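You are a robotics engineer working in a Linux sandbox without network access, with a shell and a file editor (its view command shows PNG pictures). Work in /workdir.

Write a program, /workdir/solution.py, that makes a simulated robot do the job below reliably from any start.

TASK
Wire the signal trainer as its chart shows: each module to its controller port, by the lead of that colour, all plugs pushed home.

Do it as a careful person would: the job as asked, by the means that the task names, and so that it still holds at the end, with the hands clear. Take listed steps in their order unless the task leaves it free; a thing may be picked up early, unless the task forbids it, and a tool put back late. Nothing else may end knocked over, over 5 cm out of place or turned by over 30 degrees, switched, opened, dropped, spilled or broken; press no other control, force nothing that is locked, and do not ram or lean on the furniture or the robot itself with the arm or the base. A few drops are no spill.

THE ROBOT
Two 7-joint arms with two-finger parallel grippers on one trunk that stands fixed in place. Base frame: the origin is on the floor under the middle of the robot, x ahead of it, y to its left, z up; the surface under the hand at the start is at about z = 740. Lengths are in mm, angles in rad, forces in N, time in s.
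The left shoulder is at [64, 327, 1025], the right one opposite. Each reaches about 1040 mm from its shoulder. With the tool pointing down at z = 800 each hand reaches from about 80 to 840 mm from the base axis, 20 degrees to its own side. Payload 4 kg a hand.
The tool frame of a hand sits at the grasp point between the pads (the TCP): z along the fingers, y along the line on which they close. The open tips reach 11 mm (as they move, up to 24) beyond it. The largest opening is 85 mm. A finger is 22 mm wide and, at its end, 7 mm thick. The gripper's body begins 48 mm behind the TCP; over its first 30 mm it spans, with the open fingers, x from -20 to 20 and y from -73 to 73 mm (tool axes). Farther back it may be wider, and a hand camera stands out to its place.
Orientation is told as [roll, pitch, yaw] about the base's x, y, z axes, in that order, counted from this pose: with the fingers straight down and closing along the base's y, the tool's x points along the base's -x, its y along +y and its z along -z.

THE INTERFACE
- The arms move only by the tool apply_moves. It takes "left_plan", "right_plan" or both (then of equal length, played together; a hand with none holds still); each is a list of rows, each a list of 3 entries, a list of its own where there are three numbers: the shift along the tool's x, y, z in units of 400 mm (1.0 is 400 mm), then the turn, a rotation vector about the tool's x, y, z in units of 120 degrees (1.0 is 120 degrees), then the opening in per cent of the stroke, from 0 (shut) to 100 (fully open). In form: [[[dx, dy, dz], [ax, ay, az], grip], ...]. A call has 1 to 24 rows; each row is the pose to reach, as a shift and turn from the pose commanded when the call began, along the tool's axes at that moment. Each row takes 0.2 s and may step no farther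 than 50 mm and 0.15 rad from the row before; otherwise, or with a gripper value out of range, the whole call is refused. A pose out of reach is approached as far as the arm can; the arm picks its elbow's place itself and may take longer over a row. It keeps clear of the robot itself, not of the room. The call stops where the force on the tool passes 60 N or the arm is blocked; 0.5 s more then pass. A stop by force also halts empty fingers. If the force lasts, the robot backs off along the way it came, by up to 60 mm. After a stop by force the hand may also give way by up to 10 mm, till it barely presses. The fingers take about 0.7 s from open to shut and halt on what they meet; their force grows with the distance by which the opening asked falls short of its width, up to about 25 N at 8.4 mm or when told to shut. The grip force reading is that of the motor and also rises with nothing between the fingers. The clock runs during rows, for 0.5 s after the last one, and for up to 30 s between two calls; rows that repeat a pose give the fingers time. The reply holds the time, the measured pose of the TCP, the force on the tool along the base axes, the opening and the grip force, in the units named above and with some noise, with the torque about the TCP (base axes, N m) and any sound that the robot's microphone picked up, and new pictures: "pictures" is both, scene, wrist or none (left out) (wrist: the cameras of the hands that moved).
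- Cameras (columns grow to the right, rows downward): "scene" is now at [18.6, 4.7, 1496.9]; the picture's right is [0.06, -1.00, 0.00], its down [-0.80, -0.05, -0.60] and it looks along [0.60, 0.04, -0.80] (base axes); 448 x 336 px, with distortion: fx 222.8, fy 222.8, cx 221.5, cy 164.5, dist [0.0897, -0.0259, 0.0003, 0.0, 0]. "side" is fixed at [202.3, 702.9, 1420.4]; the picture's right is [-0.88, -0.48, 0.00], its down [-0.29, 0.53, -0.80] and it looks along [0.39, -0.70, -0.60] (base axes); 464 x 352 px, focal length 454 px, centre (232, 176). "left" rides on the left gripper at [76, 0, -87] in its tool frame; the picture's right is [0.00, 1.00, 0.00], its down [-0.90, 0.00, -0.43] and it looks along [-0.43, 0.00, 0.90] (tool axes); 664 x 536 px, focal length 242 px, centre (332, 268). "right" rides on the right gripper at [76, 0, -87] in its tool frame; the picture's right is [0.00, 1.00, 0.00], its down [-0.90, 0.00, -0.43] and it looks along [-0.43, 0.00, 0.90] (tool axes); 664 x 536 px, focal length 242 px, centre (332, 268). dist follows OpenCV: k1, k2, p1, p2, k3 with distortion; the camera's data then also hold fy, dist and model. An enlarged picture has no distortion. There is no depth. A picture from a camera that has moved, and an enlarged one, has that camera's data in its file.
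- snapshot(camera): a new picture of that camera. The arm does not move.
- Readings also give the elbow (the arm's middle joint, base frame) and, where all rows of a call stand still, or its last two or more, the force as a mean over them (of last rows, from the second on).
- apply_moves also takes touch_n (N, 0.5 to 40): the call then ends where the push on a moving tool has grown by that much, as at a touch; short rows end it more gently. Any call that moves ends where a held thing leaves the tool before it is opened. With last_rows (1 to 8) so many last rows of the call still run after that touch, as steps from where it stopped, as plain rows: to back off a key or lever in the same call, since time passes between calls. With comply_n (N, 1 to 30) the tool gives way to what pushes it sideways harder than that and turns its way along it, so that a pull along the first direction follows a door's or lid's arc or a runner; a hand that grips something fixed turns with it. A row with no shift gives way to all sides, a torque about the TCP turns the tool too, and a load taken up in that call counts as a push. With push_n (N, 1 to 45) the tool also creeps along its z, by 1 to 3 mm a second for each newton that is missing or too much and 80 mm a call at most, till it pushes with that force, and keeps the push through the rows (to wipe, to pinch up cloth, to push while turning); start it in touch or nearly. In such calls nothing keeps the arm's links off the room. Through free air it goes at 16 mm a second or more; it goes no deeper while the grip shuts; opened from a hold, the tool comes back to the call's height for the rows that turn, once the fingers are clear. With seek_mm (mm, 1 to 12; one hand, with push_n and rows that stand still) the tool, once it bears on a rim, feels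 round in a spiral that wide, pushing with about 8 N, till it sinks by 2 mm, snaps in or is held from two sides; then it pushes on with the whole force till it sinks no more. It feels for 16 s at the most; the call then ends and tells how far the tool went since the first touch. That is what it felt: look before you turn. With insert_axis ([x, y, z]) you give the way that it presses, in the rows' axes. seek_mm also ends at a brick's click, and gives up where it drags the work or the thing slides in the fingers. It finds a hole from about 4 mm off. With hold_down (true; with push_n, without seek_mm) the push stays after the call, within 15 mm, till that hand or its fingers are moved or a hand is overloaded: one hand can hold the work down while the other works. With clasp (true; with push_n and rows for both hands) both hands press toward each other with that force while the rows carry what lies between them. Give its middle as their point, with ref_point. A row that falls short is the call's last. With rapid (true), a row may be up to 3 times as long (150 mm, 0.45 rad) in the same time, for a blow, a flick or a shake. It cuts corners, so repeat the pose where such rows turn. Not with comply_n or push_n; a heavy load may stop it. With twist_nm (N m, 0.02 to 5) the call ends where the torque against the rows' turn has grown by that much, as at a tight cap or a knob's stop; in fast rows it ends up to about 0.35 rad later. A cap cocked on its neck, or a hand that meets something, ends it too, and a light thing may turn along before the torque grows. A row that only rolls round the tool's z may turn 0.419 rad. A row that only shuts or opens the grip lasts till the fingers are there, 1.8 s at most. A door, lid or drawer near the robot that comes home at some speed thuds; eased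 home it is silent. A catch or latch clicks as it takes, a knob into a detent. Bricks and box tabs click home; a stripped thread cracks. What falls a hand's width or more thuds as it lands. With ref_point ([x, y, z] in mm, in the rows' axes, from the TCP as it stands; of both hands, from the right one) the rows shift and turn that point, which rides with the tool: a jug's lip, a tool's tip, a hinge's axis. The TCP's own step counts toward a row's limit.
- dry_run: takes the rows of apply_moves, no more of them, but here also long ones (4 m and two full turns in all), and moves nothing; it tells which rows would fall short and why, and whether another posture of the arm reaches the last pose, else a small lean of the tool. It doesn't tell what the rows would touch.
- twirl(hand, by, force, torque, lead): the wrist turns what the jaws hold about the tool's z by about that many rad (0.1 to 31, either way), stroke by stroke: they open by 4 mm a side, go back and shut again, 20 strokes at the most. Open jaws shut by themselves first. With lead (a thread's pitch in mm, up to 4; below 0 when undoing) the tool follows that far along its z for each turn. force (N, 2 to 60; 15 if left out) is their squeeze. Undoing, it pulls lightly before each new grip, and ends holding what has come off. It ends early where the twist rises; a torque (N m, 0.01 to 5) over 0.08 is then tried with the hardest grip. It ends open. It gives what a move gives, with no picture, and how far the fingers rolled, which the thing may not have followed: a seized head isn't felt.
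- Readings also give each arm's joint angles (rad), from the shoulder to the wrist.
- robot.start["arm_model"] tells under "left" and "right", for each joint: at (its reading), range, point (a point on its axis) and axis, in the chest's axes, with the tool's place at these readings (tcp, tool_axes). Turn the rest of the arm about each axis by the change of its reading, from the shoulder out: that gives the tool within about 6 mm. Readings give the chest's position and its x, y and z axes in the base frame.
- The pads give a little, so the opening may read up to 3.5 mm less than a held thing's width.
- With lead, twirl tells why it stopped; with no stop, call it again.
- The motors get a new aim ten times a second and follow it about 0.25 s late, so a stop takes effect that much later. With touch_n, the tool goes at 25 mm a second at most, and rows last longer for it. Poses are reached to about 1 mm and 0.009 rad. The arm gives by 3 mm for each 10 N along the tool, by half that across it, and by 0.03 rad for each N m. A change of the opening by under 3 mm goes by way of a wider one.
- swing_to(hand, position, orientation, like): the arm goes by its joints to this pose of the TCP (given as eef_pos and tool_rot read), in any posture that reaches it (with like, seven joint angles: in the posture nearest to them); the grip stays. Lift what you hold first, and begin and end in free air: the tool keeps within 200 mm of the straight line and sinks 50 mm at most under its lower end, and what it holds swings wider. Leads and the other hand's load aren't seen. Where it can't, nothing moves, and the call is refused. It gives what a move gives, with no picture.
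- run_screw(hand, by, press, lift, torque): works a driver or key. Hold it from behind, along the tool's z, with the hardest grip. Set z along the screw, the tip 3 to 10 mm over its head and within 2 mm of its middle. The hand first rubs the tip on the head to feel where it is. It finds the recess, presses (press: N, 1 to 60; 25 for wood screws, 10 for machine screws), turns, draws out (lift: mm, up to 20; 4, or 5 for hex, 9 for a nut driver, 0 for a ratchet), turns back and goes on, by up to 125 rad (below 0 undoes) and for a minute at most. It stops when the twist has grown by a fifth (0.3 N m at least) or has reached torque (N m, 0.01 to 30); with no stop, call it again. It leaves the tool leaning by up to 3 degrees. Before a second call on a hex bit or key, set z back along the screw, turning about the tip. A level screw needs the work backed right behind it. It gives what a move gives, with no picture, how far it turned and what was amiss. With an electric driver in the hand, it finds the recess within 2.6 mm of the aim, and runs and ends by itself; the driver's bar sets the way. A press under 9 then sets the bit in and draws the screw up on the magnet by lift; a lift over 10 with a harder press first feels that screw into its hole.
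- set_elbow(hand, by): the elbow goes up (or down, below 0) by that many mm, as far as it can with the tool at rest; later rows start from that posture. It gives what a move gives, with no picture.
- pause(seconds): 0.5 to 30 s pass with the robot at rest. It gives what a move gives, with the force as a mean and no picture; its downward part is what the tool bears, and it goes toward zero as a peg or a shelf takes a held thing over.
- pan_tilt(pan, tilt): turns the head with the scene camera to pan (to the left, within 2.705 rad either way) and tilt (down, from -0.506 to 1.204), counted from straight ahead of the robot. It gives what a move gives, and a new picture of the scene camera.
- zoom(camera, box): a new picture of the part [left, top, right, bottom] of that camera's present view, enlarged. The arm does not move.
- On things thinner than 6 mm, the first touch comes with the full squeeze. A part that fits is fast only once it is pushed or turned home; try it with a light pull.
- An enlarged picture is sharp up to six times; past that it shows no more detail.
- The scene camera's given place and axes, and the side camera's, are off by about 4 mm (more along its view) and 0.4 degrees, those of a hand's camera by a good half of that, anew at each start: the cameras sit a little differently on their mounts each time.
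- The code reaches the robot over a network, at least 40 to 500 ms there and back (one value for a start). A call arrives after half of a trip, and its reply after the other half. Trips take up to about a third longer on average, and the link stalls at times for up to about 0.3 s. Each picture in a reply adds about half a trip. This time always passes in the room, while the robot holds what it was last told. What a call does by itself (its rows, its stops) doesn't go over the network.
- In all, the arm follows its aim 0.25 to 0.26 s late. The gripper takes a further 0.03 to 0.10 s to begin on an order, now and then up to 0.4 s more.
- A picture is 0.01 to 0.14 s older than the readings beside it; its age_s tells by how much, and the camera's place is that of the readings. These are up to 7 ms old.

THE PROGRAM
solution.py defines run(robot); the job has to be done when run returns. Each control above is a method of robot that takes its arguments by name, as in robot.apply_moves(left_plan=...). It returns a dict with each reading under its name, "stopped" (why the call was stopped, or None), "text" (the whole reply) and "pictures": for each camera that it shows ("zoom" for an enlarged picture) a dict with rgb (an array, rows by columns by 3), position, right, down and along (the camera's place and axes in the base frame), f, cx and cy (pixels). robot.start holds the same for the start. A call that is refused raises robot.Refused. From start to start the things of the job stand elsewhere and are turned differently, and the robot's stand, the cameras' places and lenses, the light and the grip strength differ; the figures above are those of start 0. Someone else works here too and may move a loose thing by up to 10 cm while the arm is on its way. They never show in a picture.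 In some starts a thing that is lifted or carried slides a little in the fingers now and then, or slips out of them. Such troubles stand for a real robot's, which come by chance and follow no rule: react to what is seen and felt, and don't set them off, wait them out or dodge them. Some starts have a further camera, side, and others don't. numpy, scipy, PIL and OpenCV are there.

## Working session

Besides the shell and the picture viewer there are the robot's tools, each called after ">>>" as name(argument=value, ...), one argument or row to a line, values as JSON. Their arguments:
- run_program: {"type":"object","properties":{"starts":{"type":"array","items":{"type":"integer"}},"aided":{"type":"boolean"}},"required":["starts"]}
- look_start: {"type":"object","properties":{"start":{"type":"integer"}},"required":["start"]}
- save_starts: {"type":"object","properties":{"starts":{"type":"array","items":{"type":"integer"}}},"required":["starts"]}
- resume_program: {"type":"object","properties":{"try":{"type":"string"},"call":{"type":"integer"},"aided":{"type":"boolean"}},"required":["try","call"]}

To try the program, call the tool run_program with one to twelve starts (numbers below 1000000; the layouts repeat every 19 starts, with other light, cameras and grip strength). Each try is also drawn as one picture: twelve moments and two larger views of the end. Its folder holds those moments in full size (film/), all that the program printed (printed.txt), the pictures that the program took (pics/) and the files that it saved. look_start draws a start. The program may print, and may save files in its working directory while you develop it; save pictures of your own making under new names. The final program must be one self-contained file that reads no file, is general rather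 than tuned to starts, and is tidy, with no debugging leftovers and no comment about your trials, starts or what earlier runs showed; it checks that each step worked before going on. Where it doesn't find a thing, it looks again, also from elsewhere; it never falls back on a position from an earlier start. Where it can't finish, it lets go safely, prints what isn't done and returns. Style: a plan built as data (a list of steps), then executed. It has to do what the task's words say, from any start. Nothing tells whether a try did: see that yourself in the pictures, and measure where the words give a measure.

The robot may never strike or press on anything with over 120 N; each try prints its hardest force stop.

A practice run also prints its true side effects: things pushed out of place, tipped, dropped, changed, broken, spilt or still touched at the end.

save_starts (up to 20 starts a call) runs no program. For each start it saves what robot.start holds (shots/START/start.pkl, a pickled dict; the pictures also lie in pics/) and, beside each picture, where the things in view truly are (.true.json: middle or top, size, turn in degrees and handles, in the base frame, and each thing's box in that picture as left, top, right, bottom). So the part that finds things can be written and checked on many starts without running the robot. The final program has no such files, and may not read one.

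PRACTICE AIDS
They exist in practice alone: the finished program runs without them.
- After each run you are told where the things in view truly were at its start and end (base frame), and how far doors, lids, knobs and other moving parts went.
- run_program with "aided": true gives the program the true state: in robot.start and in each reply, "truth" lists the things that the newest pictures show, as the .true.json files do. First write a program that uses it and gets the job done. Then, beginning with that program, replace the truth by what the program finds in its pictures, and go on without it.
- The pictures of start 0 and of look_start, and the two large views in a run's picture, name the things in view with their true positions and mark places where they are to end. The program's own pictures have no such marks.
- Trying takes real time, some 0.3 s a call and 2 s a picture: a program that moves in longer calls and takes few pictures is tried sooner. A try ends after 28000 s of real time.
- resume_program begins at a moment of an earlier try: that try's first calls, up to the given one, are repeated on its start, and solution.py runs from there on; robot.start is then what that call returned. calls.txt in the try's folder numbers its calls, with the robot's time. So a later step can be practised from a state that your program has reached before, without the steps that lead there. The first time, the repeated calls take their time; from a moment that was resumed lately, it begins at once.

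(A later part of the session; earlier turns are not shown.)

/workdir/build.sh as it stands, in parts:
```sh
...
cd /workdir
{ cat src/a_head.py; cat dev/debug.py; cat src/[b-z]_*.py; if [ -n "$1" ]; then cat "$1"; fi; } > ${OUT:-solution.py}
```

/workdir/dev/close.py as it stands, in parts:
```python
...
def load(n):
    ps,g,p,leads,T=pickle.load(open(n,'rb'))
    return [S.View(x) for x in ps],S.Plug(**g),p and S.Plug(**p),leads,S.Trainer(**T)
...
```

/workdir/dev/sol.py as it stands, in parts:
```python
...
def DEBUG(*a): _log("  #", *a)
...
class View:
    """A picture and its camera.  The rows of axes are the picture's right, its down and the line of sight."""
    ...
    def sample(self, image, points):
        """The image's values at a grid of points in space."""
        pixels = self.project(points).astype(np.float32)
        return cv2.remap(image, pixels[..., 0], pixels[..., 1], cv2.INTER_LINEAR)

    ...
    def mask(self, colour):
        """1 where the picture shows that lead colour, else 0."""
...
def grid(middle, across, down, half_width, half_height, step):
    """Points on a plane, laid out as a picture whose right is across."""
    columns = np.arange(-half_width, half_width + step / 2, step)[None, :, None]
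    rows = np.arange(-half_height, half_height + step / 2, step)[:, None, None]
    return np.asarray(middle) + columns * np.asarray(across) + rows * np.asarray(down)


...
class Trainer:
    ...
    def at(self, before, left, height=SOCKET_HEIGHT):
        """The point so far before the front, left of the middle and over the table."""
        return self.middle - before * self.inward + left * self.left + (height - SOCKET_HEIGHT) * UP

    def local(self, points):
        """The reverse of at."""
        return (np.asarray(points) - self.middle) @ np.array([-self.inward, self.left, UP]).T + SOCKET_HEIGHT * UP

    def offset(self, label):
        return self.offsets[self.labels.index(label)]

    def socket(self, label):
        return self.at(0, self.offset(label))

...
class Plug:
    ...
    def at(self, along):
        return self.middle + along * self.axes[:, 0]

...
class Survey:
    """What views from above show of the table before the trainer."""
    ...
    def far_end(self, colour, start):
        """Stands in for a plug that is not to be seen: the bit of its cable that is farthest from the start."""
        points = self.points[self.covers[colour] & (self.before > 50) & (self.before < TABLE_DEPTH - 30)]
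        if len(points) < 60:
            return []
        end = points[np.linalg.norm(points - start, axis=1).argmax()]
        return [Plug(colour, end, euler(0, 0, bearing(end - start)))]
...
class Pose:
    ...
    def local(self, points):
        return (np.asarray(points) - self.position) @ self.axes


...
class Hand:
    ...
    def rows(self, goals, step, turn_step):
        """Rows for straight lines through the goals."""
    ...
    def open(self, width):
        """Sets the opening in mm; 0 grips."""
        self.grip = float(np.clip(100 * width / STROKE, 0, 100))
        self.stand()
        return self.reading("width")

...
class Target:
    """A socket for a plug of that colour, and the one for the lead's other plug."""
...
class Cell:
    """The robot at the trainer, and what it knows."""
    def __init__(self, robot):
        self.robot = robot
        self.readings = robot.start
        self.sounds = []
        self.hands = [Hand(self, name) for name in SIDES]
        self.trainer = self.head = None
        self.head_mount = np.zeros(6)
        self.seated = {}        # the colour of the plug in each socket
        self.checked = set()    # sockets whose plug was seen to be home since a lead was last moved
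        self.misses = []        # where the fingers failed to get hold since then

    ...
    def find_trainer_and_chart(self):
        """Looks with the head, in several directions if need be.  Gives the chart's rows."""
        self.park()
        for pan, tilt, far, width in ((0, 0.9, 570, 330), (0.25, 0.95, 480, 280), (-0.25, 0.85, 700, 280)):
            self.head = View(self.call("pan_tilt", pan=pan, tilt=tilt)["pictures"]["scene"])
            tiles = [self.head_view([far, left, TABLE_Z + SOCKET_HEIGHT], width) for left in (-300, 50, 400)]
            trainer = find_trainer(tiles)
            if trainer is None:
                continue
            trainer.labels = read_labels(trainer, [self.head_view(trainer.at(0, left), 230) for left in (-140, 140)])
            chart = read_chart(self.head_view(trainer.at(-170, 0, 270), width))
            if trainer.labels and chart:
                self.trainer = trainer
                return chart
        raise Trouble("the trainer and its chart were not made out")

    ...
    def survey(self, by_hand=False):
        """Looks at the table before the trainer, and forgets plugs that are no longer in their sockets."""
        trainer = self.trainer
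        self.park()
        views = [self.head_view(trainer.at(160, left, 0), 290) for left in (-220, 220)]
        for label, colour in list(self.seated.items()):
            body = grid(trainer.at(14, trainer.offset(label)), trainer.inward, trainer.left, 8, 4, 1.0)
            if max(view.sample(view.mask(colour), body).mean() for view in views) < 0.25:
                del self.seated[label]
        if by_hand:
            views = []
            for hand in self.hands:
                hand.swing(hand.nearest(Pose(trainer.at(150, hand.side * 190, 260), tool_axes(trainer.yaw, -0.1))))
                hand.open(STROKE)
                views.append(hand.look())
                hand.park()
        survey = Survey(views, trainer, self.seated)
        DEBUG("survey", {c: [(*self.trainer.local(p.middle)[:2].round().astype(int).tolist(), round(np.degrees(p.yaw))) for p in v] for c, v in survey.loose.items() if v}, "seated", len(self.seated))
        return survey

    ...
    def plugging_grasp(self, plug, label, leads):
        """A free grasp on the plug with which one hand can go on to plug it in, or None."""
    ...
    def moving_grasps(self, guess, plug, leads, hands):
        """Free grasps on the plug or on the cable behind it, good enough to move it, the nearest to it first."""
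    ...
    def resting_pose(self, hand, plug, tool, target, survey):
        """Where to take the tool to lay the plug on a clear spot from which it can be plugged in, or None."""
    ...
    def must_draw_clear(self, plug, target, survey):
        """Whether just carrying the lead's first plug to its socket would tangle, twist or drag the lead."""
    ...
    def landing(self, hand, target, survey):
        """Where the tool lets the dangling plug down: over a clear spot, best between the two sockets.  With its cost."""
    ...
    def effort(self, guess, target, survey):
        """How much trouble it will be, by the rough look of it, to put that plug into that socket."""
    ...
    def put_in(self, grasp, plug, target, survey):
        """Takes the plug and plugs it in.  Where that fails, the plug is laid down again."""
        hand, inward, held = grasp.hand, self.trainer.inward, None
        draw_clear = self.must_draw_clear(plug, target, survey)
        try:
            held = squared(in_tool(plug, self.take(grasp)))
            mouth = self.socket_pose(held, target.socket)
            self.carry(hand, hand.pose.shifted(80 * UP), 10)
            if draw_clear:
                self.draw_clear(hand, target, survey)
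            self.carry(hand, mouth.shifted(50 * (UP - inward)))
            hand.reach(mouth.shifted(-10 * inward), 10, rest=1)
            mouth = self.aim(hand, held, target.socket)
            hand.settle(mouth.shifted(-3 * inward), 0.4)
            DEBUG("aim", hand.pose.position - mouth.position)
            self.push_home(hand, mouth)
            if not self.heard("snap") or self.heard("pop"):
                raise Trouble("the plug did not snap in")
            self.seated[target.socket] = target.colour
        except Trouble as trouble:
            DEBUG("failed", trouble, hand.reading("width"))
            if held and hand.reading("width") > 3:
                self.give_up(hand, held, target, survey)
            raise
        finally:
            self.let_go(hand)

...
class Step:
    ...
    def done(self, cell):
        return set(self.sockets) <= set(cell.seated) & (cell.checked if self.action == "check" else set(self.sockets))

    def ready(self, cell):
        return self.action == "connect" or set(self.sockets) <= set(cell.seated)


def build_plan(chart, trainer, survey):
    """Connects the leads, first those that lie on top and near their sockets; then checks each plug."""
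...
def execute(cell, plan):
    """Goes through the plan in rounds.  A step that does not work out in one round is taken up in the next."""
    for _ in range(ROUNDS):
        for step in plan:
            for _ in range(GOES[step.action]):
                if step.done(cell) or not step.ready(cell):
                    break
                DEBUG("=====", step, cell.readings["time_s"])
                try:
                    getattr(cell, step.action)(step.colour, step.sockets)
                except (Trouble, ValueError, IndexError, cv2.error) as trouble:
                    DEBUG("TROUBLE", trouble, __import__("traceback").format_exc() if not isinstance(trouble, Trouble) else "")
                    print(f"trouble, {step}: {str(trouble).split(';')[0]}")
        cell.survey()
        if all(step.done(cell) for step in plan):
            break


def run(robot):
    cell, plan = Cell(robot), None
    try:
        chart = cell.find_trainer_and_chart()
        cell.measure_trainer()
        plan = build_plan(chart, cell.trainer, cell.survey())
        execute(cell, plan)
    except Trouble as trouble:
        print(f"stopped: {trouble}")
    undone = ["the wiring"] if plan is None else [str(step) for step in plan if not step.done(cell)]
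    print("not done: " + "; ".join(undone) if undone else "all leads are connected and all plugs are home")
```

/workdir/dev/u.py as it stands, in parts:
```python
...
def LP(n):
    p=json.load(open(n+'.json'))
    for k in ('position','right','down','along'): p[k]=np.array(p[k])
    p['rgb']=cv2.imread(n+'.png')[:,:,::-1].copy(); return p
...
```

```bash
cd /workdir && cat > dev/ed.py <<'E'
def sub(path, old, new):
    s=open(path).read()
    assert s.count(old)==1,(path,old,s.count(old))
    open(path,'w').write(s.replace(old,new))
a,b,c,d,e,f=['/workdir/src/'+n for n in ('a_head.py','b_view.py','c_plug.py','d_hand.py','e_cell.py','f_plan.py')]
E
./py - <<'E'
from ed import *
sub(e,'''        for label, colour in list(self.seated.items()):
            body = grid(trainer.at(14, trainer.offset(label)), trainer.inward, trainer.left, 8, 4, 1.0)
            if max(view.sample(view.mask(colour), body).mean() for view in views) < 0.25:
                del self.seated[label]
''','''        for module, colour, port in self.chart:
            for label in (module, port):
                body = grid(trainer.at(14, trainer.offset(label)), trainer.inward, trainer.left, 8, 4, 1.0)
                share = max(view.sample(view.mask(colour), body).mean() for view in views)
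                if 0.1 < share < 0.9: DEBUG("share", label, share)
                if share > 0.75:
                    self.seated[label] = colour
                elif share < 0.25:
                    self.seated.pop(label, None)
''')
sub(e,'''"""Looks at the table before the trainer, and forgets plugs that are no longer in their sockets."""''','''"""Looks which sockets have their plugs, and at the table before the trainer."""''')
sub(e,'''        self.trainer = self.head = None
''','''        self.trainer = self.chart = self.head = None
''')
sub(e,'''                self.trainer = trainer
                return chart
''','''                self.trainer, self.chart = trainer, chart
                return
''')
sub(e,'''in several directions if need be.  Gives the chart's rows."""''','''in several directions if need be."""''')
sub(f,'''        chart = cell.find_trainer_and_chart()
''','''        cell.find_trainer_and_chart()
''')
sub(f,'build_plan(chart, cell.trainer, cell.survey())','build_plan(cell.chart, cell.trainer, cell.survey())')
sub(f,'''        return set(self.sockets) <= set(cell.seated) & (cell.checked if self.action == "check" else set(self.sockets))

    def ready(self, cell):
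        return self.action == "connect" or set(self.sockets) <= set(cell.seated)
''','''        return all(label in cell.seated and (self.action == "connect" or label in cell.checked) for label in self.sockets)

    def ready(self, cell):
        return self.action == "connect" or all(label in cell.seated for label in self.sockets)
''')
sub(f,'except (Trouble, ValueError, IndexError, cv2.error) as trouble:','except (Trouble, cell.robot.Refused, ValueError, IndexError, cv2.error) as trouble:')
sub(f,'    except Trouble as trouble:\n        print(f"stopped','    except (Trouble, robot.Refused) as trouble:\n        print(f"stopped')
E
OUT=dev/sol.py ./build.sh; ./build.sh; cat > dev/t10.py <<'E'
from close import *
import time
class Rb: pass
r=Rb(); r.start=pickle.load(open('/workdir/shots/0/start.pkl','rb')); cell=S.Cell(r)
vs,g,p,leads,T=load('runs/009_start0/close02.pkl'); cell.trainer=T
ns=[n for n in sorted(glob.glob('runs/009_start0/pics/*_zoom.json')) if json.load(open(n))['position'][2]>1400]
views=[S.View(LP(n[:-5])) for n in ns[6:8]]
sv=S.Survey(views,T,{})
chart=[('BUTTON','green','IN B'),('SENSOR','yellow','IN A'),('VALVE','blue','OUT A'),('LAMP','red','OUT B')]
print([str(s) for s in S.build_plan(chart,T,sv)])
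for m,c,q in chart:
    t0=time.time()
    for gs in sv.loose[c]:
        for t in (S.Target(c,m,q),S.Target(c,q,m)):
            gr=cell.plugging_grasp(gs,t.socket,{})
            print(c,T.local(gs.middle).round(),t.socket,round(cell.effort(gs,t,sv)),cell.must_draw_clear(gs,t,sv),gr and (gr.hand.name,T.local(cell.landing(gr.hand,t,sv)[1].position).round()))
    print(time.time()-t0)
cell.seated={'IN B':'green'}
t0=time.time()
for gr in S.itertools.islice(cell.moving_grasps(g,p,leads,cell.hands),3):
    print(gr.hand.name,gr.width,cell.resting_pose(gr.hand,p,gr.pose,S.Target('green','BUTTON','IN B'),sv))
print(time.time()-t0, sv.far_end('green',T.socket('IN B')))
E
./py dev/t10.py; cat log.txt; rm log.txt
```

```text
['connect the green lead at BUTTON and IN B', 'connect the blue lead at VALVE and OUT A', 'connect the yellow lead at SENSOR and IN A', 'connect the red lead at LAMP and OUT B', 'check the blue lead at VALVE', 'check the red lead at LAMP', 'check the red lead at OUT B', 'check the blue lead at OUT A', 'check the green lead at IN B', 'check the yellow lead at IN A', 'check the yellow lead at SENSOR', 'check the green lead at BUTTON']
green [ 54. -80.   6.] BUTTON 48 True ('left', array([150., 110., 386.]))
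green [ 54. -80.   6.] IN B 30 True ('left', array([ 60., 232., 386.]))
green [110.  -1.   6.] BUTTON 46 True ('left', array([150., 110., 386.]))
green [110.  -1.   6.] IN B 30 True ('left', array([ 60., 232., 386.]))
0.37268757820129395
yellow [  86. -303.    6.] SENSOR 48 True ('left', array([150.,  20., 386.]))
yellow [  86. -303.    6.] IN A 82 True ('right', array([150.,   4., 386.]))
yellow [ 101. -214.    6.] SENSOR 46 True ('left', array([150.,  20., 386.]))
yellow [ 101. -214.    6.] IN A 34 True ('left', array([ 60., 244., 386.]))
1.6084740161895752
blue [121.  83.   6.] VALVE 46 True ('right', array([ 150., -190.,  386.]))
blue [121.  83.   6.] OUT A 45 True ('left', array([ 150., -192.,  386.]))
blue [135. 172.   6.] VALVE 48 True ('right', array([ 150., -190.,  386.]))
blue [135. 172.   6.] OUT A 48 True ('left', array([ 150., -192.,  386.]))
0.7017276287078857
red [ 77. -38.   6.] LAMP 38 True ('right', array([ 90., -60., 386.]))
red [ 77. -38.   6.] OUT B 3 False ('right', array([  60., -164.,  386.]))
red [  87. -128.    6.] LAMP 3 False ('right', array([ 90., -60., 386.]))
red [  87. -128.    6.] OUT B 26 True ('right', array([  60., -164.,  386.]))
0.22238683700561523
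left 3.6 Pose(position=array([522.92, 194.39, 769.74]), axes=array([[-0.97, -0.12,  0.2 ],
       [-0.12,  0.99,  0.02],
       [-0.2 ,  0.  , -0.98]]))
right 3.6 Pose(position=array([522.92, 194.39, 769.74]), axes=array([[-0.97, -0.12,  0.2 ],
       [-0.12,  0.99,  0.02],
       [-0.2 ,  0.  , -0.98]]))
left 3.6 Pose(position=array([526.64, 212.27, 769.74]), axes=array([[ 0.91, -0.37,  0.18],
       [-0.36, -0.93, -0.07],
       [ 0.2 ,  0.  , -0.98]]))
0.7875087261199951 [Plug(colour='green', middle=array([419.89, -31.01, 745.9 ]), axes=array([[-0.86,  0.5 ,  0.  ],
       [-0.5 , -0.86, -0.  ],
       [-0.  ,  0.  ,  1.  ]]))]
  # plan [('green', np.False_, np.float64(191.49130071667335)), ('blue', np.False_, np.float64(278.2993042892861)), ('yellow', np.False_, np.float64(390.47986625468917)), ('red', np.True_, np.float64(48.825481225538255))]
  # rest [ 90.   125.     6.35] 0.04286977372052566 35.0
  # rest [ 90.   125.     6.35] 0.04286977372052566 35.0
  # rest [ 90.   125.     6.35] -28.605019982820636 36.235341863986875
```

```bash
cd /workdir && ls && wc -l src/* solution.py && cat build.sh && cat dev/debug.py
```

```text
build.sh
dev
pics
py
runs
shots
solution.py
src
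start0
v
    63 src/a_head.py
   266 src/b_view.py
   229 src/c_plug.py
   238 src/d_hand.py
   508 src/e_cell.py
    62 src/f_plan.py
  1400 solution.py
  2766 total
#!/bin/bash
# build.sh [extra]: development build with DEBUG output
cd /workdir
{ cat src/a_head.py; cat dev/debug.py; cat src/[b-z]_*.py; if [ -n "$1" ]; then cat "$1"; fi; } > ${OUT:-solution.py}
np.set_printoptions(suppress=True, precision=2, linewidth=200)
_LOG = []
def _log(*a):
    with open("log.txt", "a") as f:
        print(*a, file=f)
def DEBUG(*a): _log("  #", *a)
def DEBUG2(*a): pass
def DEBUG3(cell, control, arguments):
    r = cell.readings
    extra = [l[:150] for l in r["text"].splitlines() if not l.startswith(("left_", "right_", "chest", "head pan", "time", "right j", "left j"))]
    if extra: _log("    ###", r["time_s"], control, extra)
def TRUTH(cell, plug, guess=None):
    if "truth" not in cell.robot.start: return
    t = cell.robot.snapshot(camera="scene")["truth"]
    t = [x for x in (t["things"] if isinstance(t, dict) else t) if x["name"] == plug.colour + " plug"]
    if t:
        x = min(t, key=lambda x: np.linalg.norm(x["centre"] - plug.middle))
        _log("  # truth err", plug.at(2) - x["centre"], None if guess is None else guess.at(2) - x["centre"], "yaw", round(np.degrees(plug.yaw) - x.get("yaw", 0) - 90, 1), "tilt", x.get("tilt"), round(np.degrees(plug.pitch), 1))


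def PIC(cell):
    if "truth" in cell.robot.start:
        r = cell.robot.snapshot(camera="side" if "side" in cell.robot.start["pictures"] else "scene")
        t = r["truth"]
        _log("  # PIC", cell.readings["time_s"], [(h.name, cell.trainer.local(h.pose.position).round()) for h in cell.hands if not h.parked],
             [(x["name"][:-5], cell.trainer.local(x["centre"]).round().tolist(), x.get("yaw"), x.get("tilt")) for x in (t["things"] if isinstance(t, dict) else t) if x["name"].endswith(" plug") and cell.trainer.local(x["centre"])[2] > 60])
def SAVE(views, guess, plug, leads, trainer):
    import pickle
    _LOG.append(1)
    pickle.dump(([dict(rgb=v.rgb, f=v.f, cx=v.middle[0] + .5, cy=v.middle[1] + .5, position=v.position, right=v.axes[0], down=v.axes[1], along=v.axes[2]) for v in views],
                 vars(guess), plug and vars(plug), leads, vars(trainer)), open(f"close{len(_LOG):02d}.pkl", "wb"))
    _log("  # saved", len(_LOG), {c: len(p) for c, p in leads.items()})
```

```bash
cd /workdir && cat src/a_head.py src/e_cell.py src/f_plan.py
```

```text
"""Wire the signal trainer as its chart shows.

The head camera finds the sockets and reads their labels and the chart.  From that a plan is built, one step
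for each plug, and executed.  Every step looks at the leads anew, measures its plug with a hand camera, grips
it, checks it in the fingers, pushes it home and tries it with a light pull.  Lengths are in mm, angles in rad.
"""
import itertools
from dataclasses import dataclass

import cv2
import numpy as np
from scipy import ndimage
from scipy.optimize import least_squares, linear_sum_assignment, lsq_linear
from scipy.spatial.transform import Rotation

UP = np.array([0.0, 0.0, 1.0])
SIDES = {"left": 1, "right": -1}
MODULES = ("BUTTON", "SENSOR", "LAMP", "VALVE")
PORTS = ("IN A", "IN B", "OUT A", "OUT B")
# Hue range in degrees and least saturation of each lead.
COLOURS = {"red": (-14, 11, 0.42), "yellow": (44, 72, 0.45), "green": (105, 162, 0.34), "blue": (212, 236, 0.46)}

TABLE_Z = 740.0         # roughly; the sockets' measured height refines it
TABLE_DEPTH = 330.0     # before the trainer
SOCKET_HEIGHT = 45.0    # over the table
RING_RADIUS, HOLE_RADIUS = 7.5, 2.8
# A plug along its axis, from the middle of its square body toward the pin.
BODY_HALF, BODY_RADIUS, BODY_ROUNDING = 14.0, 6.35, 1.9
PIN_TIP, PIN_LENGTH, BOOT_END = 28.0, 14.0, -24.5
BOOT_RADII, CABLE_RADIUS = (4.65, 2.55), 1.8
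LEAD_SPAN = 290.0       # how far one plug may be taken from the other without dragging it

ROUNDS, GOES = 3, {"connect": 7, "check": 2}    # how often the plan, and a step in one round, is gone at


class Trouble(Exception):
    """A step did not work out."""


def unit(v):
    return np.asarray(v, float) / np.linalg.norm(v)


def wrap(angle):
    return (angle + np.pi) % (2 * np.pi) - np.pi


def heading(yaw):
    return np.array([np.cos(yaw), np.sin(yaw), 0.0])


def bearing(v):
    return float(np.arctan2(v[1], v[0]))


def turn(rotvec):
    return Rotation.from_rotvec(rotvec).as_matrix()


def euler(roll, pitch, yaw):
    return Rotation.from_euler("xyz", [roll, pitch, yaw]).as_matrix()


# ---------------------------------------------------------------- the work

@dataclass(frozen=True)
class Target:
    """A socket for a plug of that colour, and the one for the lead's other plug."""
    colour: str
    socket: str
    mate: str


@dataclass
class Grasp:
    """A way to take hold: the hand, the tool's pose, the opening and the width of what is gripped."""
    hand: Hand
    pose: Pose
    opening: float
    width: float


def in_tool(plug, tool):
    return Plug(plug.colour, tool.local(plug.middle), tool.axes.T @ plug.axes)


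def in_room(held, tool):
    return Plug(held.colour, tool.place(held.middle), tool.axes @ held.axes)


def squared(held):
    """A plug in the tool frame, as the fingers turn and centre it when they shut."""
    pin = unit(held.axes[:, 0] * [1, 0, 1])
    return Plug(held.colour, held.middle * [1, 0, 1], np.array([pin, [0, 1, 0], np.cross(pin, [0, 1, 0])]).T)


class Cell:
    """The robot at the trainer, and what it knows."""

    def __init__(self, robot):
        self.robot = robot
        self.readings = robot.start
        self.sounds = []
        self.hands = [Hand(self, name) for name in SIDES]
        self.trainer = self.chart = self.head = None
        self.head_mount = np.zeros(6)
        self.seated = {}        # the colour of the plug in each socket
        self.checked = set()    # sockets whose plug was seen to be home since a lead was last moved
        self.misses = []        # where the fingers failed to get hold since then

    def call(self, control, **arguments):
        """Runs a control that moves, and keeps its readings and sounds."""
        try:
            self.readings = getattr(self.robot, control)(**arguments)
        except self.robot.Refused as refusal:
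            raise Trouble(f"refused: {refusal}") from None
        self.sounds += [line for line in self.readings["text"].splitlines() if line.startswith("heard")]
        DEBUG3(self, control, arguments)
        return self.readings

    def heard(self, sound):
        return any(sound in line for line in self.sounds)

    def park(self, but=None):
        for hand in self.hands:
            if hand is not but:
                hand.park()

    # ------------------------------------------------------------ looking

    def head_view(self, point, half_width):
        return View(enlarge(self.robot, "scene", self.head, point, half_width), self.head_mount)

    def find_trainer_and_chart(self):
        """Looks with the head, in several directions if need be."""
        self.park()
        for pan, tilt, far, width in ((0, 0.9, 570, 330), (0.25, 0.95, 480, 280), (-0.25, 0.85, 700, 280)):
            self.head = View(self.call("pan_tilt", pan=pan, tilt=tilt)["pictures"]["scene"])
            tiles = [self.head_view([far, left, TABLE_Z + SOCKET_HEIGHT], width) for left in (-300, 50, 400)]
            trainer = find_trainer(tiles)
            if trainer is None:
                continue
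            trainer.labels = read_labels(trainer, [self.head_view(trainer.at(0, left), 230) for left in (-140, 140)])
            chart = read_chart(self.head_view(trainer.at(-170, 0, 270), width))
            if trainer.labels and chart:
                self.trainer, self.chart = trainer, chart
                return
        raise Trouble("the trainer and its chart were not made out")

    def measure_trainer(self):
        """Looks at the sockets with both hands from several sides, to place them and the cameras exactly."""
        views, tools = {name: [] for name in SIDES}, {}
        for distance in (230, 280):
            for hand in self.hands:
                self.park(but=hand)
                for left, yaw, tilt in ((120, 0.0, 0.6), (60, 0.7, 0.45), (0, 0.0, 0.3), (60, -0.45, 0.55), (-60, 0.0, 0.7)):
                    axes = tool_axes(self.trainer.yaw + hand.side * yaw, tilt)
                    offset = axes @ (np.array([76, 0, -87]) + distance * unit([-0.25, 0, 0.97]))
                    goal = Pose(self.trainer.at(0, hand.side * left) - offset, axes)
                    if self.trainer.clearance(goal.place(hand_points(STROKE))) > 25 and hand.posture(goal) is not None:
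                        hand.swing(goal)
                        self.call("pause", seconds=0.5)
                        views[hand.name].append(hand.look())
                        tools[views[hand.name][-1]] = hand.pose
            fit = calibrate(self.trainer, views)
            if fit:
                rough, (self.trainer, mounts) = self.trainer, fit
                self.head_mount[:3] = self.head.axes @ (self.trainer.middle - rough.middle)
                for hand in self.hands:
                    hand.mount = mounts[hand.name]
                    hand.learn_camera([(tools[view], view) for view in views[hand.name]])
                return
        raise Trouble("the hand cameras did not find the sockets")

    def survey(self, by_hand=False):
        """Looks which sockets have their plugs, and at the table before the trainer."""
        trainer = self.trainer
        self.park()
        views = [self.head_view(trainer.at(160, left, 0), 290) for left in (-220, 220)]
        for module, colour, port in self.chart:
            for label in (module, port):
                body = grid(trainer.at(14, trainer.offset(label)), trainer.inward, trainer.left, 8, 4, 1.0)
                share = max(view.sample(view.mask(colour), body).mean() for view in views)
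                if 0.1 < share < 0.9: DEBUG("share", label, share)
                if share > 0.75:
                    self.seated[label] = colour
                elif share < 0.25:
                    self.seated.pop(label, None)
        if by_hand:
            views = []
            for hand in self.hands:
                hand.swing(hand.nearest(Pose(trainer.at(150, hand.side * 190, 260), tool_axes(trainer.yaw, -0.1))))
                hand.open(STROKE)
                views.append(hand.look())
                hand.park()
        survey = Survey(views, trainer, self.seated)
        DEBUG("survey", {c: [(*self.trainer.local(p.middle)[:2].round().astype(int).tolist(), round(np.degrees(p.yaw))) for p in v] for c, v in survey.loose.items() if v}, "seated", len(self.seated))
        return survey

    def look_closely(self, hands, point, yaw):
        """Three enlarged pictures of the point from above, from different sides, by one of the hands."""
        for turned, height, hand, tilt in itertools.product((yaw, 0.0, 0.7, -0.7), (125, 165, 210), hands, (0.2, 0.0)):
            axes = tool_axes(turned, tilt)
            goals = [Pose(point + height * UP + forward * heading(turned) + left * axes[:, 1], axes)
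                     for forward, left in ((-25, 42), (-25, -42), (35, 0))]
            if (all(self.trainer.clearance(goal.place(hand_points(STROKE))) > 15 for goal in goals)
                    and hand.reaches(goals[0].shifted(30 * UP), *goals)):
                break
        else:
            raise Trouble("no hand can look at the plug")
        self.park(but=hand)
        hand.grip = 100.0
        hand.swing(goals[0].shifted(30 * UP))
        views = []
        for goal in goals:
            hand.reach(goal, within=25, rest=1)
            views.append(hand.look(point, 85))
        return views

    # ------------------------------------------------------------ choosing

    def hands_for(self, plug, label):
        """Both hands, first the one on whose side the plug and the socket are."""
        leftness = plug.middle[1] + self.trainer.socket(label)[1] + 200 * wrap(plug.yaw)
        return sorted(self.hands, key=lambda hand: -hand.side * leftness)

    def tool_over(self, point, yaw, tilt, lowest=1.0):
        """The tool with the point between its fingertips, which stay so far over the table."""
        axes = tool_axes(yaw, tilt)
        pose = Pose(point - 15.0 * axes[:, 2], axes)
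        tips = pose.place([[x, 0, FINGER_REACH] for x in (-FINGER_HALF, FINGER_HALF)])[:, 2].min()
        return pose.shifted(axes[:, 2] * max(0.0, self.trainer.table + lowest - tips) / axes[2, 2])

    def socket_pose(self, held, label):
        """Where the tool is when the pin of a plug held like that (tool frame) is level at the socket's mouth."""
        pin = held.axes[:, 0]
        axes = tool_axes(self.trainer.yaw, np.arctan2(pin[2], -pin[0]))
        return Pose(self.trainer.socket(label) - axes @ held.at(PIN_TIP), axes)

    def has_room(self, pose, opening, but=None):
        """Whether the hand keeps clear of the trainer, of the plugs in it and of places where it has failed."""
        plugs = [self.trainer.at(before, self.trainer.offset(label))
                 for label in self.seated if label != but for before in (7, 20, 33)]
        return (self.trainer.clearance(pose.place(hand_points(opening))) > 2
                and not hand_meets(pose, opening, np.reshape(plugs, (-1, 3)), BODY_RADIUS + 1)
                and all(np.linalg.norm(pose.position - miss) > 7 for miss in self.misses))

    def can_plug_in(self, hand, held, label):
        mouth, inward = self.socket_pose(held, label), self.trainer.inward
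        home = mouth.shifted(PIN_LENGTH * inward)
        return (self.trainer.clearance(home.place(hand_points(26))) > 0.5
                and hand.reaches(home.shifted(10 * UP + 3 * inward), mouth.shifted(50 * (UP - inward))))

    def plugging_grasp(self, plug, label, leads):
        """A free grasp on the plug with which one hand can go on to plug it in, or None."""
        if abs(plug.pitch) > 0.6:
            return None
        for colour, points in leads.items():
            along, aside, over = ((points - plug.middle) @ euler(0, -plug.pitch, plug.yaw)).T
            on_top = (along > 0) & (along < PIN_TIP) & (np.abs(aside) < 5) & (over > 0)
            if colour != plug.colour and np.count_nonzero(on_top) > 4:
                return None
        able = {}
        for lowest, opening, along, tilt in itertools.product((1.0, 5.5), (24.0, 18.0), (-4, -1, -9), (0.2, 0.1, 0.35, 0.03)):
            pose = self.tool_over(plug.at(along), plug.yaw, tilt + plug.pitch, lowest)
            if (pose.local(plug.at(along))[2] < FINGER_REACH + 0.7 and fingers_free(pose, opening, leads, plug.colour)
                    and self.has_room(pose, opening, but=label)):
                for hand in self.hands_for(plug, label):
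                    if (hand, along, tilt) not in able:
                        able[hand, along, tilt] = (able.get((hand, -4, tilt), True) and hand.reaches(pose, pose.shifted(30 * UP))
                                                   and self.can_plug_in(hand, in_tool(plug, pose), label))
                    if able[hand, along, tilt]:
                        if leads: DEBUG("grasp", hand.name, lowest, opening, along, tilt)
                        return Grasp(hand, pose, opening, 2 * BODY_RADIUS)
        return None

    def moving_grasps(self, guess, plug, leads, hands):
        """Free grasps on the plug or on the cable behind it, good enough to move it, the nearest to it first."""
        holds = [(plug.at(along), plug.yaw, 2 * BODY_RADIUS) for along in (-4, 6, -13, 14)] if plug else []
        cable = leads[guess.colour]
        last = boot = plug.at(BOOT_END) if plug else guess.middle
        away = np.linalg.norm((cable - boot)[:, :2], axis=1)
        for distance in range(4, 70, 8):
            ring = cable[np.abs(away - distance) < 2]
            if len(ring):
                last = ring[np.linalg.norm(ring - last, axis=1).argmin()]
                bit = cable[np.linalg.norm(cable - last, axis=1) < 9]
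                if len(bit) > 5:
                    along = np.linalg.svd((bit - bit.mean(0))[:, :2], full_matrices=False)[2][0]
                    holds.append((bit.mean(0), bearing(along * np.sign(along @ (boot - last)[:2])), 2 * CABLE_RADIUS))
        for point, yaw, width in holds:
            for flip, hand in itertools.product((0, np.pi), hands):
                for lowest, play, tilt in itertools.product((0.7, 5.5), (12.0, 7.0), (0.0, 0.2, -0.2)):
                    pose = self.tool_over(point, yaw + flip, tilt, lowest)
                    if (pose.local(point)[2] < FINGER_REACH - 0.5 and fingers_free(pose, width + play, leads, guess.colour)
                            and self.has_room(pose, width + play) and hand.reaches(pose, pose.shifted(30 * UP))):
                        yield Grasp(hand, pose, width + play, width)
                        break

    def resting_pose(self, hand, plug, tool, target, survey):
        """Where to take the tool to lay the plug on a clear spot from which it can be plugged in, or None."""
        trainer, spots = self.trainer, []
        socket, mate = trainer.offset(target.socket), trainer.offset(target.mate)
        for before, left, yaw in itertools.product(range(90, 250, 25), range(-325, 330, 25), (0, 0.5, -0.5, 1.0, -1.0)):
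            spot = Plug(plug.colour, trainer.at(before, left, BODY_RADIUS), euler(0, 0, trainer.yaw + yaw))
< truncated lines 306-353 >
...rough look of it, to put that plug into that socket."""
        grasp = self.plugging_grasp(guess, target.socket, {})
        effort = 0.03 * np.linalg.norm(guess.middle - self.trainer.socket(target.socket)) + 30 * (survey.room(guess) < 6)
        if grasp is None:
            return effort + 200
        if self.must_draw_clear(guess, target, survey):
            effort += 10 + self.landing(grasp.hand, target, survey)[0]
        return effort

    # ------------------------------------------------------------ handling

    def take(self, grasp):
        """Goes down to the grasp, feeling its way, and grips.  Gives the tool's pose as the fingers shut."""
        hand, pose, back = grasp.hand, grasp.pose, -grasp.pose.axes[:, 2]
        self.misses.append(pose.position)
        self.park(but=hand)
        hover = hand.nearest(pose.shifted(125 * UP))
        if np.linalg.norm(hand.pose.position - hover.position) > 150 or np.trace(hand.pose.axes.T @ hover.axes) < 2.7:
            hand.swing(hover)
        hand.grip = 100 * grasp.opening / STROKE
        hand.reach(hover, within=25)
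        hand.reach(pose.shifted(65 * back), 30, within=25)
        hand.reach(pose.shifted(18 * back), 12, rest=1)
        hand.settle(pose.shifted(18 * back))
        if hand.go(pose, 2.0, touch_n=4):
            DEBUG("touched", hand.pose.position - pose.position)
            if (hand.pose.position - pose.position) @ back > 4.5:
                raise Trouble("something lies under the fingers")
            hand.go(hand.pose.shifted(0.7 * back), 2.0)
        tool = hand.pose
        width = hand.open(0)
        DEBUG("gripped", width, hand.pose.position - pose.position, hand.force)
        if not grasp.width / 2 - 0.5 < width < grasp.width + 5:
            raise Trouble(f"the fingers closed to {width} mm")
        self.misses.clear()
        return tool

    def carry(self, hand, goal, step=15.0, **options):
        """Carries what the hand holds to the pose, or as near as it reaches."""
        self.checked.clear()
        hand.reach(hand.nearest(goal), step, within=80, **options)
        if hand.reading("width") < 1.0:
            raise Trouble("the lead has slipped out of the fingers")

    def lay_down(self, hand, pose):
        self.carry(hand, Pose(np.append(hand.pose.position[:2], self.trainer.table + 110), hand.pose.axes), 10)
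        self.carry(hand, pose.shifted(85 * UP))
        hand.reach(pose.shifted(25 * UP), 10, within=25)
        hand.go(pose, 3.0, touch_n=3)

    def let_go(self, hand):
        """Opens, and goes up and away from the trainer."""
        if not hand.parked:
            hand.open(max(hand.reading("width") + 11 * (hand.grip == 0), 18))
            tool = hand.pose.shifted(-35 * hand.pose.axes[:, 2])
            hand.go(tool, 10)
            tool.position[2] = max(tool.position[2], self.trainer.table + 200)
            hand.go(hand.nearest(tool.shifted(-40 * self.trainer.inward)), 30)

    def draw_clear(self, hand, target, survey):
        """Lifts the whole lead off the table, out of the others, and lays its far end down near the socket."""
        trainer, over = self.trainer, self.landing(hand, target, survey)[1]
        DEBUG("landing", trainer.local(over.position) + [70, 0, 0])
        left = np.clip(trainer.local(hand.pose.position)[1], -240, 240)
        self.carry(hand, Pose(trainer.at(100, left, 430), over.axes), 20, touch_n=6)
        self.carry(hand, over.shifted(40 * UP), 15)
        self.carry(hand, over.shifted(-70 * UP), 10)
        self.carry(hand, over.shifted(-220 * UP - 80 * trainer.inward), 12)

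    def aim(self, hand, held, label):
        """Looks at the plug in the fingers, which may have slid, and at the socket before it.  Gives the tool's
        pose with the pin at the socket's mouth."""
        trainer, tool, socket = self.trainer, hand.pose, self.trainer.socket(label)
        guess = in_room(held, tool)
        view = hand.look(guess.at(8), 38)
        view.least_chroma = 0.05
        guesses = [guess.moved(np.array([slide, 0, 0, roll, 0, 0])) for slide in (0, -6, 6) for roll in (0, 0.5, -0.5)]
        plug, share = best_fit([view], guesses, [3.0, 1.0, 1.0, 0.1, 0.03, 0.01], shaded=(-12, 15))
        ring = find_ring(view, trainer, socket, 5, extent=5)
        seen = in_tool(plug, tool)
        DEBUG("held", held.middle, seen.middle, "tip shift", seen.at(PIN_TIP) - held.at(PIN_TIP), round(share, 2), "ring", None if ring is None else ring - socket)
        TRUTH(self, plug, guess)
        strip = grid(guess.at(10), guess.axes[:, 0], guess.axes[:, 1], 20, 6, 0.5)
        if sum(view.sample(view.mask(colour), strip).mean() for colour in COLOURS if colour != held.colour) > 0.08:
            raise Trouble("another lead is caught on the plug")
        if share < 0.6 or not self.can_plug_in(hand, seen, label):
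            raise Trouble("the plug sits badly in the fingers")
        axes = self.socket_pose(seen, label).axes if abs(plug.pitch) > 0.12 else tool.axes
        if ring is None:
            seen.middle[1] -= seen.at(PIN_TIP)[1]
        else:
            socket = socket + trainer.left * ((ring - socket) @ trainer.left)
        return Pose(socket - axes @ seen.at(PIN_TIP), axes)

    def push_home(self, hand, mouth):
        """Pushes the plug in till it bears, feeling for the hole if the pin misses it, and eases off again."""
        inward = self.trainer.inward
        self.sounds.clear()
        sought = False
        for _ in range(10):
            depth, push = (hand.pose.position - mouth.position) @ inward, -hand.force @ inward
            DEBUG("pushed", hand.pose.position - mouth.position, hand.force, self.sounds)
            if push > 9 and depth < 5 and not sought:
                hand.stand(3, push_n=15, seek_mm=6, insert_axis=(hand.pose.axes.T @ inward).tolist())
                DEBUG("sought", hand.pose.position - mouth.position, hand.force, self.sounds)
                sought = True
            elif push > (12.5 if self.heard("snap") else 19):
                break
            else:
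                more = 5.5 - min(depth, 0) if depth < 1 else np.clip(PIN_LENGTH - depth + (15 - push) / 4, 1.3, 6)
                if hand.go(hand.pose.shifted(more * inward), 1.0, rest=2):
                    break
        for _ in range(5):
            if -hand.force @ inward > 4:
                hand.go(hand.pose.shifted(hand.force / 6), 1.0, rest=2)
        DEBUG("eased", hand.pose.position - mouth.position, hand.force, self.sounds)

    def put_in(self, grasp, plug, target, survey):
        """Takes the plug and plugs it in.  Where that fails, the plug is laid down again."""
        hand, inward, held = grasp.hand, self.trainer.inward, None
        draw_clear = self.must_draw_clear(plug, target, survey)
        try:
            held = squared(in_tool(plug, self.take(grasp)))
            mouth = self.socket_pose(held, target.socket)
            self.carry(hand, hand.pose.shifted(80 * UP), 10)
            if draw_clear:
                self.draw_clear(hand, target, survey)
            self.carry(hand, mouth.shifted(50 * (UP - inward)))
            hand.reach(mouth.shifted(-10 * inward), 10, rest=1)
            mouth = self.aim(hand, held, target.socket)
            hand.settle(mouth.shifted(-3 * inward), 0.4)
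            DEBUG("aim", hand.pose.position - mouth.position)
            self.push_home(hand, mouth)
            if not self.heard("snap") or self.heard("pop"):
                raise Trouble("the plug did not snap in")
            self.seated[target.socket] = target.colour
        except Trouble as trouble:
            DEBUG("failed", trouble, hand.reading("width"))
            if held and hand.reading("width") > 3:
                self.give_up(hand, held, target, survey)
            raise
        finally:
            self.let_go(hand)

    def give_up(self, hand, held, target, survey):
        """Draws the plug back from the trainer and lays it down."""
        if self.trainer.local(hand.pose.position)[0] < 55:
            hand.go(hand.pose.shifted(-25 * self.trainer.inward), 3.0)
        pose = self.resting_pose(hand, in_room(held, hand.pose), hand.pose, target, survey)
        if pose is not None:
            self.lay_down(hand, pose)

    def set_aside(self, guess, plug, leads, target, survey):
        """Moves a plug that can't be plugged in from where it lies to a clear spot.  Tells whether it did."""
        for grasp in itertools.islice(self.moving_grasps(guess, plug, leads, self.hands_for(guess, target.socket)), 8):
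            pose = self.resting_pose(grasp.hand, plug or guess, grasp.pose, target, survey)
            if pose is not None:
                DEBUG("set aside", grasp.hand.name, grasp.width, grasp.opening, grasp.pose.position - guess.middle)
                try:
                    self.take(grasp)
                    self.lay_down(grasp.hand, pose)
                finally:
                    self.let_go(grasp.hand)
                return True
        return False

    # ------------------------------------------------------------ the steps

    def connect(self, colour, sockets):
        """One go at a lead: plugs in one of its plugs, or else moves one to where that can be done."""
        survey = self.survey()
        if not survey.loose[colour]:
            survey = self.survey(by_hand=True)
        targets = [Target(colour, a, b) for a, b in (sockets, sockets[::-1]) if a not in self.seated]
        guesses = survey.loose[colour] or survey.far_end(colour, self.trainer.socket(targets[0].mate))
        options = sorted(itertools.product(range(len(guesses)), targets),
                         key=lambda option: self.effort(guesses[option[0]], option[1], survey))
        sights = {}
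        for i, target in options:
            guess = guesses[i]
            if i not in sights:
                rough = self.plugging_grasp(guess, target.socket, {})
                hands = [rough.hand] if rough else []
                views = self.look_closely(hands + self.hands_for(guess, target.socket), guess.middle, guess.yaw)
                plug = measure_plug(views, guess, self.trainer.table)
                if plug: TRUTH(self, plug)
                sights[i] = (plug, trace_leads(views, guess.middle, self.trainer.table, plug))
                SAVE(views, guess, *sights[i], self.trainer)
            plug, leads = sights[i]
            grasp = plug and self.plugging_grasp(plug, target.socket, leads)
            if grasp:
                DEBUG("target", target, self.trainer.local(plug.middle))
                return self.put_in(grasp, plug, target, survey)
        if not any(self.set_aside(guesses[i], *sights[i], target, survey) for i, target in options):
            raise Trouble("no plug of it can be taken hold of")

    def check(self, colour, sockets):
        """Looks closely whether a plug is still home, and pushes it home again if it is not."""
        trainer, (label,) = self.trainer, sockets
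        home = Plug(colour, trainer.at(BODY_HALF, trainer.offset(label)), euler(0, 0, trainer.yaw))
        views = self.look_closely(self.hands_for(home, label), home.middle, trainer.yaw)
        guesses = [home.moved(np.array([-out, 0, 0, roll, 0, 0])) for out in (0, 7) for roll in (0, 0.8)]
        plug, share = best_fit(views, guesses, [5, 1.5, 1.5, 0.5, 0.04, 0.04])
        DEBUG("check", label, plug.middle - home.middle, round(share, 2))
        TRUTH(self, plug)
        if share < 0.6 or np.linalg.norm(np.cross(plug.middle - home.middle, trainer.inward)) > 6:
            self.survey()
            raise Trouble("the plug is not to be seen in its socket")
        if (home.middle - plug.middle) @ trainer.inward < 2.0:
            self.checked.add(label)
            return
        grasp = self.plugging_grasp(plug, label, trace_leads(views, home.middle, trainer.table, plug))
        if grasp is None:
            raise Trouble("the plug stands out and can't be taken hold of")
        try:
            held = squared(in_tool(plug, self.take(grasp)))
            self.push_home(grasp.hand, self.socket_pose(held, label))
        finally:
            self.let_go(grasp.hand)


# ---------------------------------------------------------------- the plan

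@dataclass(frozen=True)
class Step:
    """action is "connect" (the lead of that colour into both sockets) or "check" (its plug is home in one)."""
    action: str
    colour: str
    sockets: tuple

    def __str__(self):
        return f"{self.action} the {self.colour} lead at {' and '.join(self.sockets)}"

    def done(self, cell):
        return all(label in cell.seated and (self.action == "connect" or label in cell.checked) for label in self.sockets)

    def ready(self, cell):
        return self.action == "connect" or all(label in cell.seated for label in self.sockets)


def build_plan(chart, trainer, survey):
    """Connects the leads, first those that lie on top and near their sockets; then checks each plug."""
    def lateness(step):
        lies = np.mean([trainer.local(plug.middle)[1] for plug in survey.loose[step.colour]] or [0])
        return survey.covered(step.colour), abs(np.mean([trainer.offset(label) for label in step.sockets]) - lies)

    connects = [Step("connect", colour, (module, port)) for module, colour, port in chart]
    checks = [Step("check", step.colour, (label,)) for step in connects for label in step.sockets]
    DEBUG("plan", [(s.colour, *lateness(s)) for s in sorted(connects, key=lateness)])
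    return sorted(connects, key=lateness) + sorted(checks, key=lambda step: trainer.offset(step.sockets[0]))


def execute(cell, plan):
    """Goes through the plan in rounds.  A step that does not work out in one round is taken up in the next."""
    for _ in range(ROUNDS):
        for step in plan:
            for _ in range(GOES[step.action]):
                if step.done(cell) or not step.ready(cell):
                    break
                DEBUG("=====", step, cell.readings["time_s"])
                try:
                    getattr(cell, step.action)(step.colour, step.sockets)
                except (Trouble, cell.robot.Refused, ValueError, IndexError, cv2.error) as trouble:
                    DEBUG("TROUBLE", trouble, __import__("traceback").format_exc() if not isinstance(trouble, Trouble) else "")
                    print(f"trouble, {step}: {str(trouble).split(';')[0]}")
        cell.survey()
        if all(step.done(cell) for step in plan):
            break


def run(robot):
    cell, plan = Cell(robot), None
    try:
        cell.find_trainer_and_chart()
        cell.measure_trainer()
        plan = build_plan(cell.chart, cell.trainer, cell.survey())
        execute(cell, plan)
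    except (Trouble, robot.Refused) as trouble:
        print(f"stopped: {trouble}")
    undone = ["the wiring"] if plan is None else [str(step) for step in plan if not step.done(cell)]
    print("not done: " + "; ".join(undone) if undone else "all leads are connected and all plugs are home")
```

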